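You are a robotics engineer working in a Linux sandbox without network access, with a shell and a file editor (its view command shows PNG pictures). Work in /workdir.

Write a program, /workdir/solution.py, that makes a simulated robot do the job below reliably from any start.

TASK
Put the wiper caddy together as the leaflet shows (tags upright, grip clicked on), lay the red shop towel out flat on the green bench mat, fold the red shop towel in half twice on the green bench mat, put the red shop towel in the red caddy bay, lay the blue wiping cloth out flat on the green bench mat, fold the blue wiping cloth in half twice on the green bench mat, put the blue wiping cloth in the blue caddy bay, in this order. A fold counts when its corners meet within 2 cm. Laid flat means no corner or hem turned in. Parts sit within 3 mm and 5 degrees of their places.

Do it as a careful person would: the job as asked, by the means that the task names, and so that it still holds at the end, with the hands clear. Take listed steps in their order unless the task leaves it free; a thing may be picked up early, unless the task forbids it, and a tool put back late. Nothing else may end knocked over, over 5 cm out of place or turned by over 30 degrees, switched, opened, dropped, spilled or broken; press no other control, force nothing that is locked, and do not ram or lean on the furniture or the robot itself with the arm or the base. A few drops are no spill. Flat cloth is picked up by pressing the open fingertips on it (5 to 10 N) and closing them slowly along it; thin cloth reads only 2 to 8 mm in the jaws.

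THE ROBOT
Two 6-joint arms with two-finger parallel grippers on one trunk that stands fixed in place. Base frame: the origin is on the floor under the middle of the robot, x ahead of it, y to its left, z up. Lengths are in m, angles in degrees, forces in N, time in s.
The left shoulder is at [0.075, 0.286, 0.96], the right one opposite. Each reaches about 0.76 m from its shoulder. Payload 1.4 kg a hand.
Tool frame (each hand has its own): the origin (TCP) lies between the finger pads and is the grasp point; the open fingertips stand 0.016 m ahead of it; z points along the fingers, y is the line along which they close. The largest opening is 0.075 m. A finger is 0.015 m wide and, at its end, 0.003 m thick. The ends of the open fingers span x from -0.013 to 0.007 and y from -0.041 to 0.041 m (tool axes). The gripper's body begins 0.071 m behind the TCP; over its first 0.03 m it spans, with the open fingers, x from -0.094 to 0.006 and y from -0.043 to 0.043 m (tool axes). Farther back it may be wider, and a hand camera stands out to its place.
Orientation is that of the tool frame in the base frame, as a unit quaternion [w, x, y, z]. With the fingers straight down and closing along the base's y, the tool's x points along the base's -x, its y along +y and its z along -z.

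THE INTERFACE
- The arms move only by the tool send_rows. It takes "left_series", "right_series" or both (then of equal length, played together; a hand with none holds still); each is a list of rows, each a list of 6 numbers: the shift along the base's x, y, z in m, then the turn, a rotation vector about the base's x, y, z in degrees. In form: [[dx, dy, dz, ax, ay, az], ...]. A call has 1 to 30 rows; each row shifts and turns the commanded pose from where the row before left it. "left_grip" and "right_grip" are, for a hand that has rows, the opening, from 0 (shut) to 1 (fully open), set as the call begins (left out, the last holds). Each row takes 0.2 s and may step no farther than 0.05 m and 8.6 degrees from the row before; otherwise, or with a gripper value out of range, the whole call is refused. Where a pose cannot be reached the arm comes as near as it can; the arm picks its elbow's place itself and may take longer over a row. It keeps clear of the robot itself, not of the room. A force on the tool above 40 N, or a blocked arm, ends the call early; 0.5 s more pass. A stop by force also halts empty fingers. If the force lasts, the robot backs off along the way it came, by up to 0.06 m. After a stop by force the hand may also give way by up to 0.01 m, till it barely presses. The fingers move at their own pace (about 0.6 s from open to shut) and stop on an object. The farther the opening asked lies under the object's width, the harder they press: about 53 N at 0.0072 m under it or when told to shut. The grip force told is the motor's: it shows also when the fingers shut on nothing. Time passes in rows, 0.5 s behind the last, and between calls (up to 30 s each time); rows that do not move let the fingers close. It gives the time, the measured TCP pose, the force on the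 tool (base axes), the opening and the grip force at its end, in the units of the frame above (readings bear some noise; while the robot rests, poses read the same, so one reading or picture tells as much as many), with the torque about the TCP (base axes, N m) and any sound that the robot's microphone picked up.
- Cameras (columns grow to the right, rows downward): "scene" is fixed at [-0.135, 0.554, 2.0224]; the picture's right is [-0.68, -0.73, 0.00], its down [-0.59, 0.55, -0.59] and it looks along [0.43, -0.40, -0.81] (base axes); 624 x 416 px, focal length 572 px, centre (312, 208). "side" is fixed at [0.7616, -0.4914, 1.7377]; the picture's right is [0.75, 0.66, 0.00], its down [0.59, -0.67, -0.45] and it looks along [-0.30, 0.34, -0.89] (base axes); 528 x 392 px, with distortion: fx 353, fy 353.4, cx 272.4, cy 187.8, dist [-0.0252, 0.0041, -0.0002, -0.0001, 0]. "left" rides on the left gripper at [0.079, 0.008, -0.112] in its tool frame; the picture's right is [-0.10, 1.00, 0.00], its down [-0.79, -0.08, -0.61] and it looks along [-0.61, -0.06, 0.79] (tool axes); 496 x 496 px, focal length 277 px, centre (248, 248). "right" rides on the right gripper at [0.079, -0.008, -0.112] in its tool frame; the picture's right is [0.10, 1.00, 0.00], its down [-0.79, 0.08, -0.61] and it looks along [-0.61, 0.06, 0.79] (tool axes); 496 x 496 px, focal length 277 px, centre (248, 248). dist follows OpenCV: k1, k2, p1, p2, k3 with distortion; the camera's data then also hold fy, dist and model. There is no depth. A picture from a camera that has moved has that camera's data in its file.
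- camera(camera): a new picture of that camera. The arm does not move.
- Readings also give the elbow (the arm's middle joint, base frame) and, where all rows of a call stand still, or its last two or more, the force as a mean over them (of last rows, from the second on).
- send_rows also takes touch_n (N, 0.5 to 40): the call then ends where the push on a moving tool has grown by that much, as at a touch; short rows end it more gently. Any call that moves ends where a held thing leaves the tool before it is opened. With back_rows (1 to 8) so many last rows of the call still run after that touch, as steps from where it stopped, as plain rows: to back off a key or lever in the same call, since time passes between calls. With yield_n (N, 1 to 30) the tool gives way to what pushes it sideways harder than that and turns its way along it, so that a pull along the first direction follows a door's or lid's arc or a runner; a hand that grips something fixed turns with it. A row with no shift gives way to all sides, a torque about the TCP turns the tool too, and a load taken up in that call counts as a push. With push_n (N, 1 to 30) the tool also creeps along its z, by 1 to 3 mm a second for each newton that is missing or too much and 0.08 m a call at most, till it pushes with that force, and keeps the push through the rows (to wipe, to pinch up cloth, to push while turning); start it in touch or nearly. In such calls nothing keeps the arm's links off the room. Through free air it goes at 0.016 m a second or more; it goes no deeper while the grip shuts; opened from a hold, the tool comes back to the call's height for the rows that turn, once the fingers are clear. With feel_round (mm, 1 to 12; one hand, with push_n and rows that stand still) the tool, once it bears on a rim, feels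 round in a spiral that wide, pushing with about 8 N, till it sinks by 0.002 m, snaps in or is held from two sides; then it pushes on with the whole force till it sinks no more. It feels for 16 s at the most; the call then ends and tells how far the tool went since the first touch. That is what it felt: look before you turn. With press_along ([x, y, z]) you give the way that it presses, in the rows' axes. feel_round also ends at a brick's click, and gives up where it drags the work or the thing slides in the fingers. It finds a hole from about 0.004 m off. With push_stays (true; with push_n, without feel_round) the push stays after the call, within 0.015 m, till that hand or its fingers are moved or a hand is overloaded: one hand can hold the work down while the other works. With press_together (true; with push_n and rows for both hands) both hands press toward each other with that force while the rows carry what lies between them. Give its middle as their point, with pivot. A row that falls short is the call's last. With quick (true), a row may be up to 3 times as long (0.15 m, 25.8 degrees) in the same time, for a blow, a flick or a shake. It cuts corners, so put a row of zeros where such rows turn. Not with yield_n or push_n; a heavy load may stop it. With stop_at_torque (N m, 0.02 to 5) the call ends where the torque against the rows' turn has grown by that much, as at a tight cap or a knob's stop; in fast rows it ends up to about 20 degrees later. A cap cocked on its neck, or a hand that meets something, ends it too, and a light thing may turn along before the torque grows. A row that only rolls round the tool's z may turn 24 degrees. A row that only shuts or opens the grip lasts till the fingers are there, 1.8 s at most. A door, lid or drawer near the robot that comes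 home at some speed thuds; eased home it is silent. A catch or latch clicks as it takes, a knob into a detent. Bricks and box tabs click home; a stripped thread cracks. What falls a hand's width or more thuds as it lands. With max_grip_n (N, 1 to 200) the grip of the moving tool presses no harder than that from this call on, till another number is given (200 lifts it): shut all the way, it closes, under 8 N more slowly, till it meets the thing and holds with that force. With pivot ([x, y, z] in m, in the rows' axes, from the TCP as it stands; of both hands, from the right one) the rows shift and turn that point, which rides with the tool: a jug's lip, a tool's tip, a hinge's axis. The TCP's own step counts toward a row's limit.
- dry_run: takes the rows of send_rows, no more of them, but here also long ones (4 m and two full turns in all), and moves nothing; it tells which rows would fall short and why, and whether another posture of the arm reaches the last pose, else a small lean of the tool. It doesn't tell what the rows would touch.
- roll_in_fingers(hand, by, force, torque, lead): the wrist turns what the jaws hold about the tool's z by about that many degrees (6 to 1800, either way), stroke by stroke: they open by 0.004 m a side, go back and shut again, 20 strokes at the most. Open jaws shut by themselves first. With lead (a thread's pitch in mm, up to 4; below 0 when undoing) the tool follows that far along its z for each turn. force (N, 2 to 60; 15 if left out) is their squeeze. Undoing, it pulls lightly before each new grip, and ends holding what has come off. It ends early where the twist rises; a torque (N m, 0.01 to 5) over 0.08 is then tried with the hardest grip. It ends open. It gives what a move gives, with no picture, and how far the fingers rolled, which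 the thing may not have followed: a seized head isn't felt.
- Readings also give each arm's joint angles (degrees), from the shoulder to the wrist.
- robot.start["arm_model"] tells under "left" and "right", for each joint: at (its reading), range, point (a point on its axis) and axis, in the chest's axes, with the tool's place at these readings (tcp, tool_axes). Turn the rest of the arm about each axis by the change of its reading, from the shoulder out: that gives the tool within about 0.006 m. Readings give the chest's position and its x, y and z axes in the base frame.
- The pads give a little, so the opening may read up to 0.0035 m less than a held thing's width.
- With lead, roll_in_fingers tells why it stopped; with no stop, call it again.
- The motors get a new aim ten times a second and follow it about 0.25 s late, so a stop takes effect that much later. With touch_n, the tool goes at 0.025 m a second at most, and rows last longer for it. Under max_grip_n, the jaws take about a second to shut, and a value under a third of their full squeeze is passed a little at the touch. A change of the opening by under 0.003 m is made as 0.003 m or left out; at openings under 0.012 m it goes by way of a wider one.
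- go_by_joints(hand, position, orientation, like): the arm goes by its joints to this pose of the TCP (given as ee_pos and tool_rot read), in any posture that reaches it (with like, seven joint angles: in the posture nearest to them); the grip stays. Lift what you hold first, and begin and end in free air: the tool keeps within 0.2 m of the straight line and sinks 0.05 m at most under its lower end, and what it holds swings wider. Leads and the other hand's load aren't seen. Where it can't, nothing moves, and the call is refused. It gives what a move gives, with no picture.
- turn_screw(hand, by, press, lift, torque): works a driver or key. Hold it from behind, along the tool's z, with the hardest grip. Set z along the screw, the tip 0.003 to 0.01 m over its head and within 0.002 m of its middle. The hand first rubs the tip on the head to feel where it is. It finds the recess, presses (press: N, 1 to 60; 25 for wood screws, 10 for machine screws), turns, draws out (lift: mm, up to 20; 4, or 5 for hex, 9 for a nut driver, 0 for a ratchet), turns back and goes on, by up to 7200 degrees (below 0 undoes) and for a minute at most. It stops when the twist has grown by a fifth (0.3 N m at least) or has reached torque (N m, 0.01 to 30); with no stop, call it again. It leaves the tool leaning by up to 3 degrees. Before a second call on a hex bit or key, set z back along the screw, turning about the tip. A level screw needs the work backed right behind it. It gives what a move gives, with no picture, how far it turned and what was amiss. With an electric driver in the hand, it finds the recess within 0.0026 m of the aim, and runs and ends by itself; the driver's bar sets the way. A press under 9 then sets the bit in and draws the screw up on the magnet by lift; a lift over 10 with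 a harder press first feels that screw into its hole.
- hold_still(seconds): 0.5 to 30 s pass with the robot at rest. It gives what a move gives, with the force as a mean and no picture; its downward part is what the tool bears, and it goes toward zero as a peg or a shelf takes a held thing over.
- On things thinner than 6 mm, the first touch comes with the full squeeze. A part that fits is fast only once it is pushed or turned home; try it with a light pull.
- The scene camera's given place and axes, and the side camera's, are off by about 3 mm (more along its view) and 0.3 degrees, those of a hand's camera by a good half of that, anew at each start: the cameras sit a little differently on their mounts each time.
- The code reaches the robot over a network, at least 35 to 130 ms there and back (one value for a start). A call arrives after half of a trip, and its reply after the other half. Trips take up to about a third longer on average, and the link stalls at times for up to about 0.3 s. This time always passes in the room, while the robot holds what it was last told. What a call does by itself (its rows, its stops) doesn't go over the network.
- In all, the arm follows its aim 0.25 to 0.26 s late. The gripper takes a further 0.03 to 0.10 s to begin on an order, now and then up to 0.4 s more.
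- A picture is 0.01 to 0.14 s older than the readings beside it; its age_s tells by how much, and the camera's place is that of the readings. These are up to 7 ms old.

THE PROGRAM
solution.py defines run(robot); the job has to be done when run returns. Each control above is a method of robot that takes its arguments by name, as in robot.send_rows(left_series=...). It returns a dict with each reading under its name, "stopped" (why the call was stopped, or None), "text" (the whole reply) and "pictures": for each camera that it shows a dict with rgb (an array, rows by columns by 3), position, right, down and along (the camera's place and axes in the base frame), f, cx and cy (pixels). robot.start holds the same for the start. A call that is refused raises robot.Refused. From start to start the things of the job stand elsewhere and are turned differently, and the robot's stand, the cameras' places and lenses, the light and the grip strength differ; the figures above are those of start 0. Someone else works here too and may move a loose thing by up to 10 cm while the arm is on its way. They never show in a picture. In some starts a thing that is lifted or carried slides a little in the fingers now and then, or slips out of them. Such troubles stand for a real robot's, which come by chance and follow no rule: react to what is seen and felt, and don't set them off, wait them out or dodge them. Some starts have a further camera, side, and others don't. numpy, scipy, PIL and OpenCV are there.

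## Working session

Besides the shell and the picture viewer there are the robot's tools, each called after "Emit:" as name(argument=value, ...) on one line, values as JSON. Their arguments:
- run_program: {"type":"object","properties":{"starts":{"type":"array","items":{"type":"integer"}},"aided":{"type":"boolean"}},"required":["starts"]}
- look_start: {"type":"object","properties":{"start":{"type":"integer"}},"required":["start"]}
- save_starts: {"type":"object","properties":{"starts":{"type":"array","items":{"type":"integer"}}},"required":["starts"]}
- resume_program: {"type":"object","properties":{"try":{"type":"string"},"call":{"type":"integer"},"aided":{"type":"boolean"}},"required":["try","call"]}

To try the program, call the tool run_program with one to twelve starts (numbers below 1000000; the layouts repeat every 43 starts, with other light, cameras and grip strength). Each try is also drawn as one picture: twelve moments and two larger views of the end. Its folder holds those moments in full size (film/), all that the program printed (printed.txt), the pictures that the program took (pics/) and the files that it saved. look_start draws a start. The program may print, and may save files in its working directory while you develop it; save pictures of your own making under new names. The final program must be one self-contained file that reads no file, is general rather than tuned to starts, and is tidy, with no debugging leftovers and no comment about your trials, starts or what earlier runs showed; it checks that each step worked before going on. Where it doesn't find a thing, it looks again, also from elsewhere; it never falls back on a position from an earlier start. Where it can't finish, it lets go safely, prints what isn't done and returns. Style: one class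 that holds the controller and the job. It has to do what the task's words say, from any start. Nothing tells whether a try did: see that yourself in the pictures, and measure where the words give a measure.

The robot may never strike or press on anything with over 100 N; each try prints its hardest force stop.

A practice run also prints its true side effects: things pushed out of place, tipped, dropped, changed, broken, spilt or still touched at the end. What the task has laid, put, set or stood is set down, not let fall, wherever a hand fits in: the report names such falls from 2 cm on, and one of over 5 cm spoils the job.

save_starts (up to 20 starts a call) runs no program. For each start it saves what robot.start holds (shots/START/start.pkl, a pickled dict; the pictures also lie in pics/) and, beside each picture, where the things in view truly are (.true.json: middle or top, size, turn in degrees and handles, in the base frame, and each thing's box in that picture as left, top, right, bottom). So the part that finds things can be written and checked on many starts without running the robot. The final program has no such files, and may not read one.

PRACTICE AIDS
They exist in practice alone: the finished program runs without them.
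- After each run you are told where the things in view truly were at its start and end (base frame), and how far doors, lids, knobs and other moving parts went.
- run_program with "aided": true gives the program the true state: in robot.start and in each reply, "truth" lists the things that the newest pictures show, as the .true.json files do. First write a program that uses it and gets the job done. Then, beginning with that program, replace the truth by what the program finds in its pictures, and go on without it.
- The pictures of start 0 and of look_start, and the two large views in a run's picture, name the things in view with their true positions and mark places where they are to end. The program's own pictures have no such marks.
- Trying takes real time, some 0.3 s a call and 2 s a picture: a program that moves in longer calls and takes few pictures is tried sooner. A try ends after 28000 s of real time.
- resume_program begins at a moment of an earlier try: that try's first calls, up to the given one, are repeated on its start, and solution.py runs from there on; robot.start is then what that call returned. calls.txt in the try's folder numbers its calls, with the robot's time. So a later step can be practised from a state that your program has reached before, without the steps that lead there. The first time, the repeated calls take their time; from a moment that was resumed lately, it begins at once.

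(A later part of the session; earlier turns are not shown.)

View /workdir/runs/072_start171/film.png

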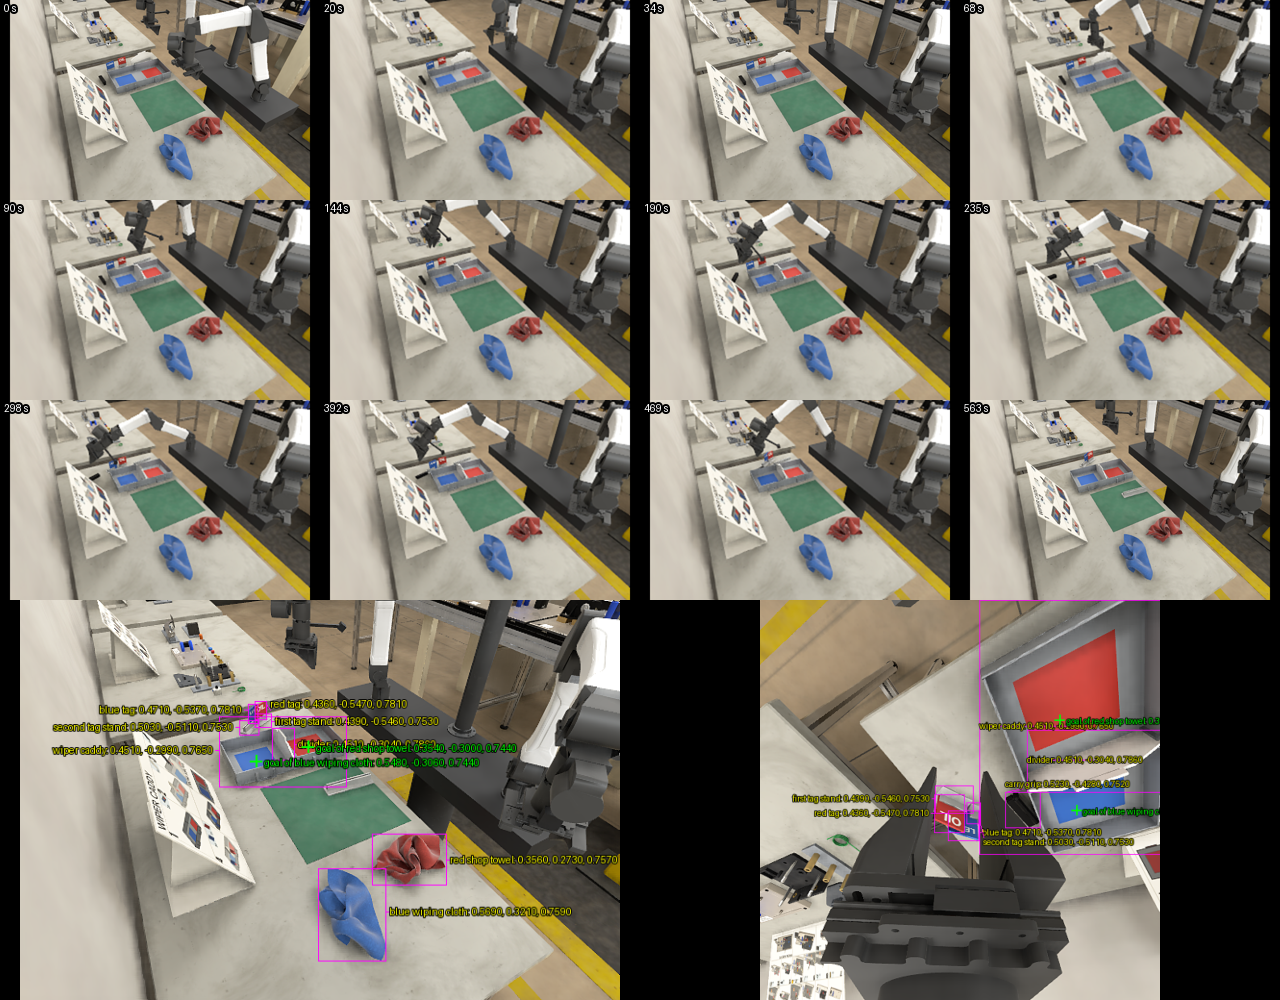

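View /workdir/runs/072_start439/film.png

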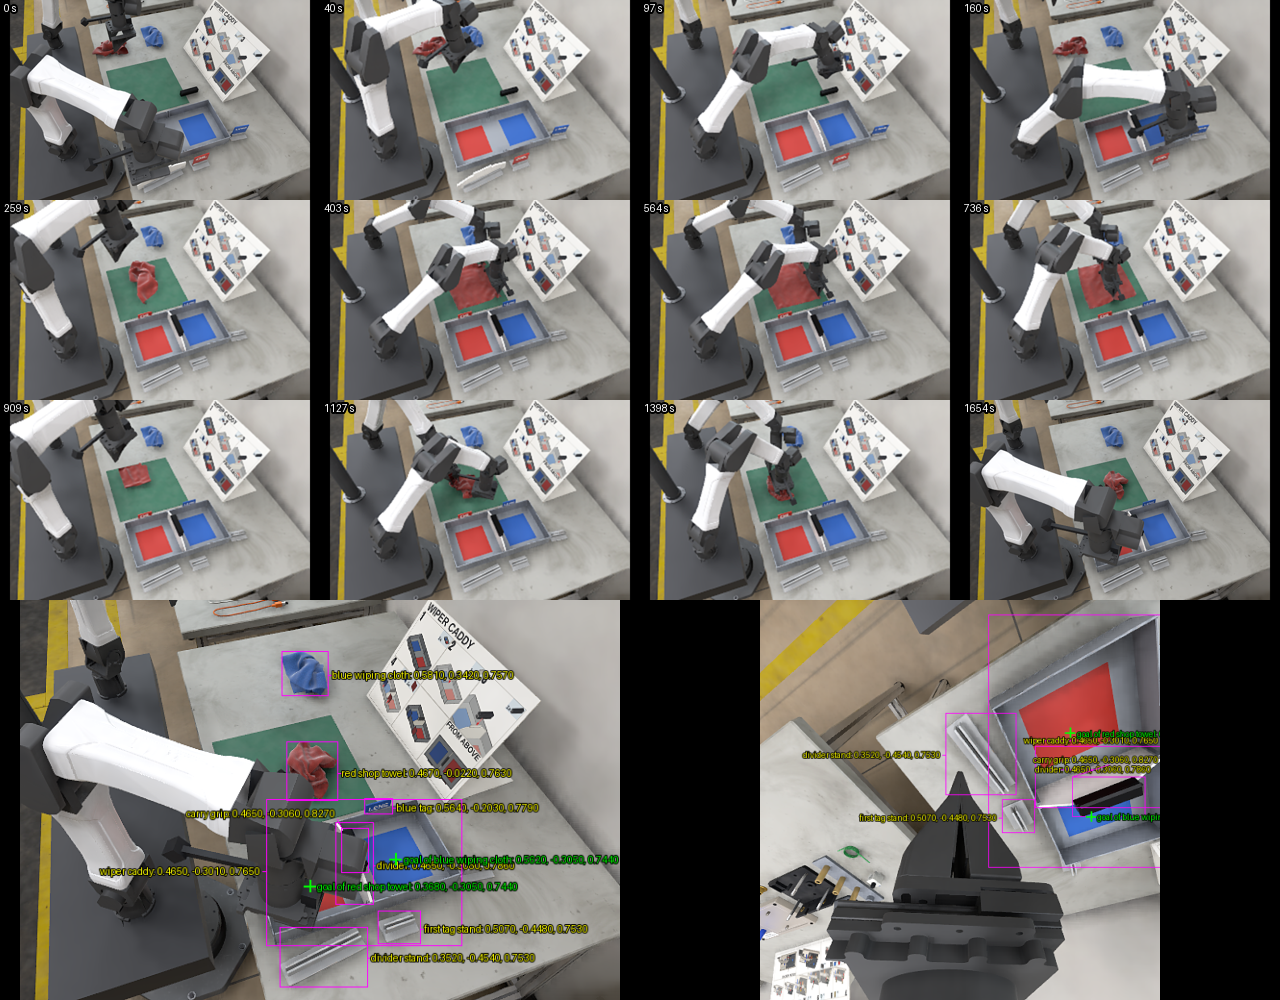

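View /workdir/runs/072_start437/film.png

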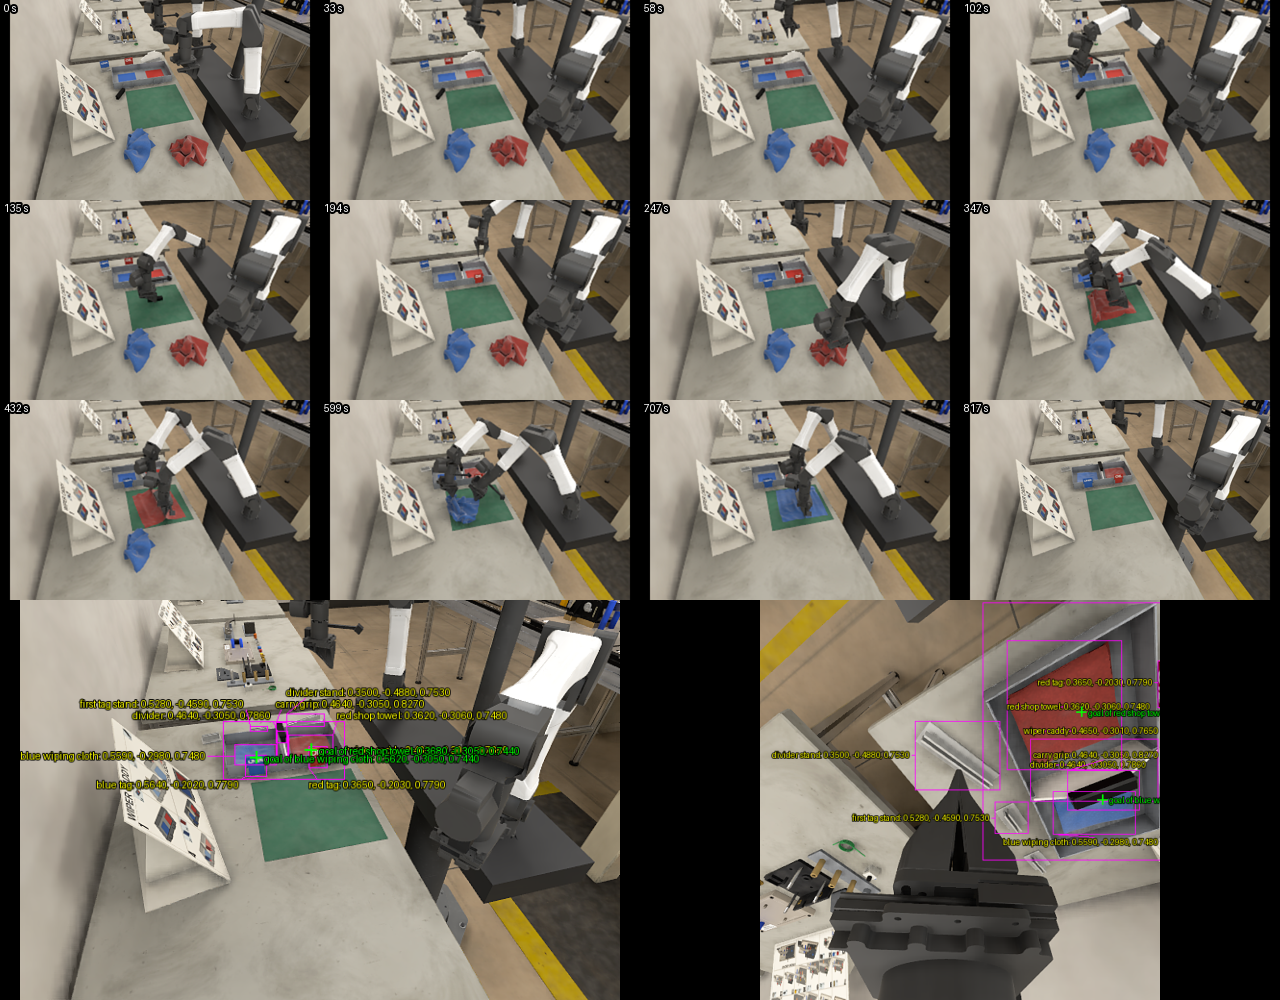

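View /workdir/runs/072_start431/film.png

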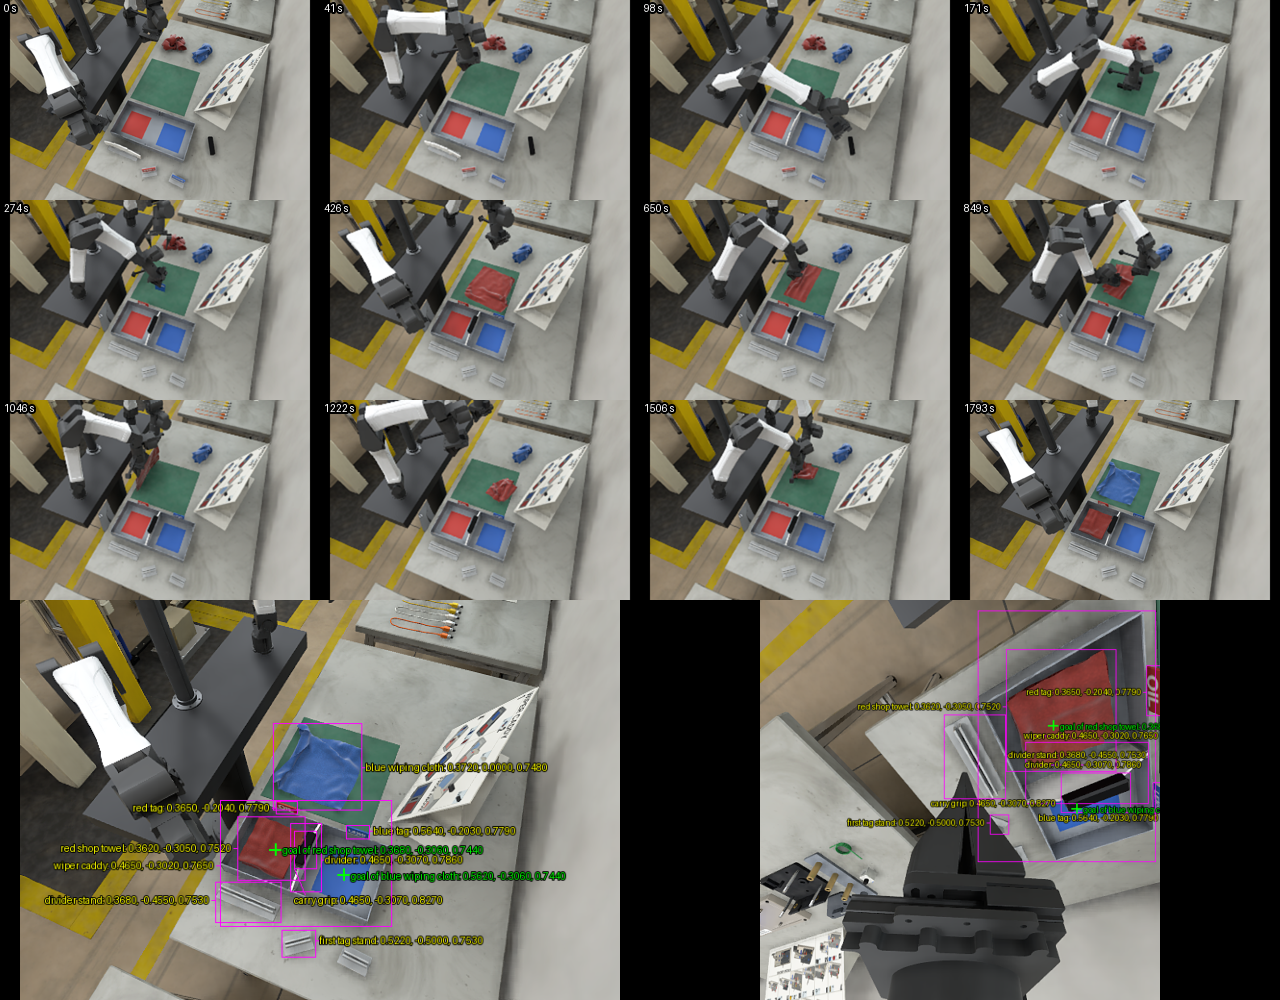

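View /workdir/runs/072_start440/film.png

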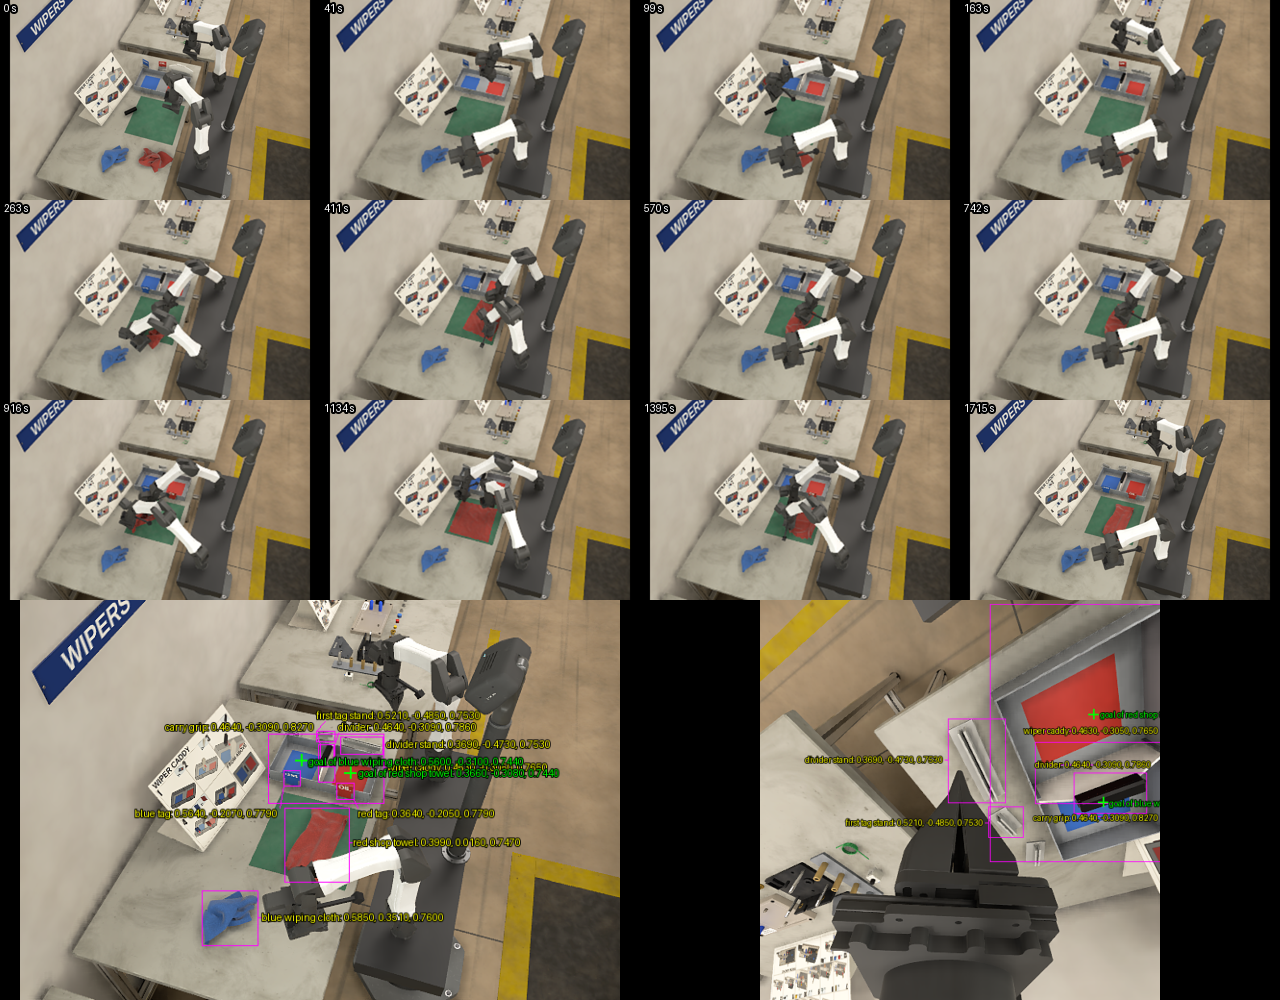

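```bash
cd /workdir; python3 -c "import solution; print(solution.PATIENCE, solution.run)"; diff runs/072_start437/solution.py solution.py; grep -n "^import\|^from\|^class " solution.py; grep -n "print(" solution.py | cut -c1-130; grep -n -i "truth\|\bopen(\|imwrite\|pickle\|np.load\|np.save\|debug\|trial\|earlier run\|start [0-9]" solution.py | cut -c1-150; sed -n 1,14p solution.py; tail -8 solution.py
```

```text
25000 <function run at 0x7f07972cb240>
88c88
< SPREAD_STEPS, STROKES, FOLD_MISSES, PATIENCE = 80, 11, 18, 4450
---
> SPREAD_STEPS, STROKES, FOLD_MISSES, PATIENCE = 80, 11, 18, 25000
7:import itertools
8:import re
9:import time
10:from functools import partial
12:import cv2
13:import numpy as np
14:from scipy.ndimage import gaussian_filter1d, maximum_filter1d
15:from scipy.spatial.transform import Rotation
719:class CaddyJob:
2249:                print(f'Stopped: {trouble}. Not done:', '; '.join(words for words, _, _ in steps[number:]))
2252:            print('The caddy is put together and both cloths lie folded in their bays.')
"""Assemble the wiper caddy, then spread, fold and stow the two cloths.

Places are in metres in the bench frame: its origin is on the bench top under
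the middle of the green mat, x runs away from the robot, y to its left, z up.
A pose is a pair (position, rotation matrix).
"""
import itertools
import re
import time
from functools import partial

import cv2
import numpy as np
from scipy.ndimage import gaussian_filter1d, maximum_filter1d
        else:
            print('The caddy is put together and both cloths lie folded in their bays.')
        self.withdraw()


def run(robot):
    cv2.setNumThreads(1)
    CaddyJob(robot).work()
```

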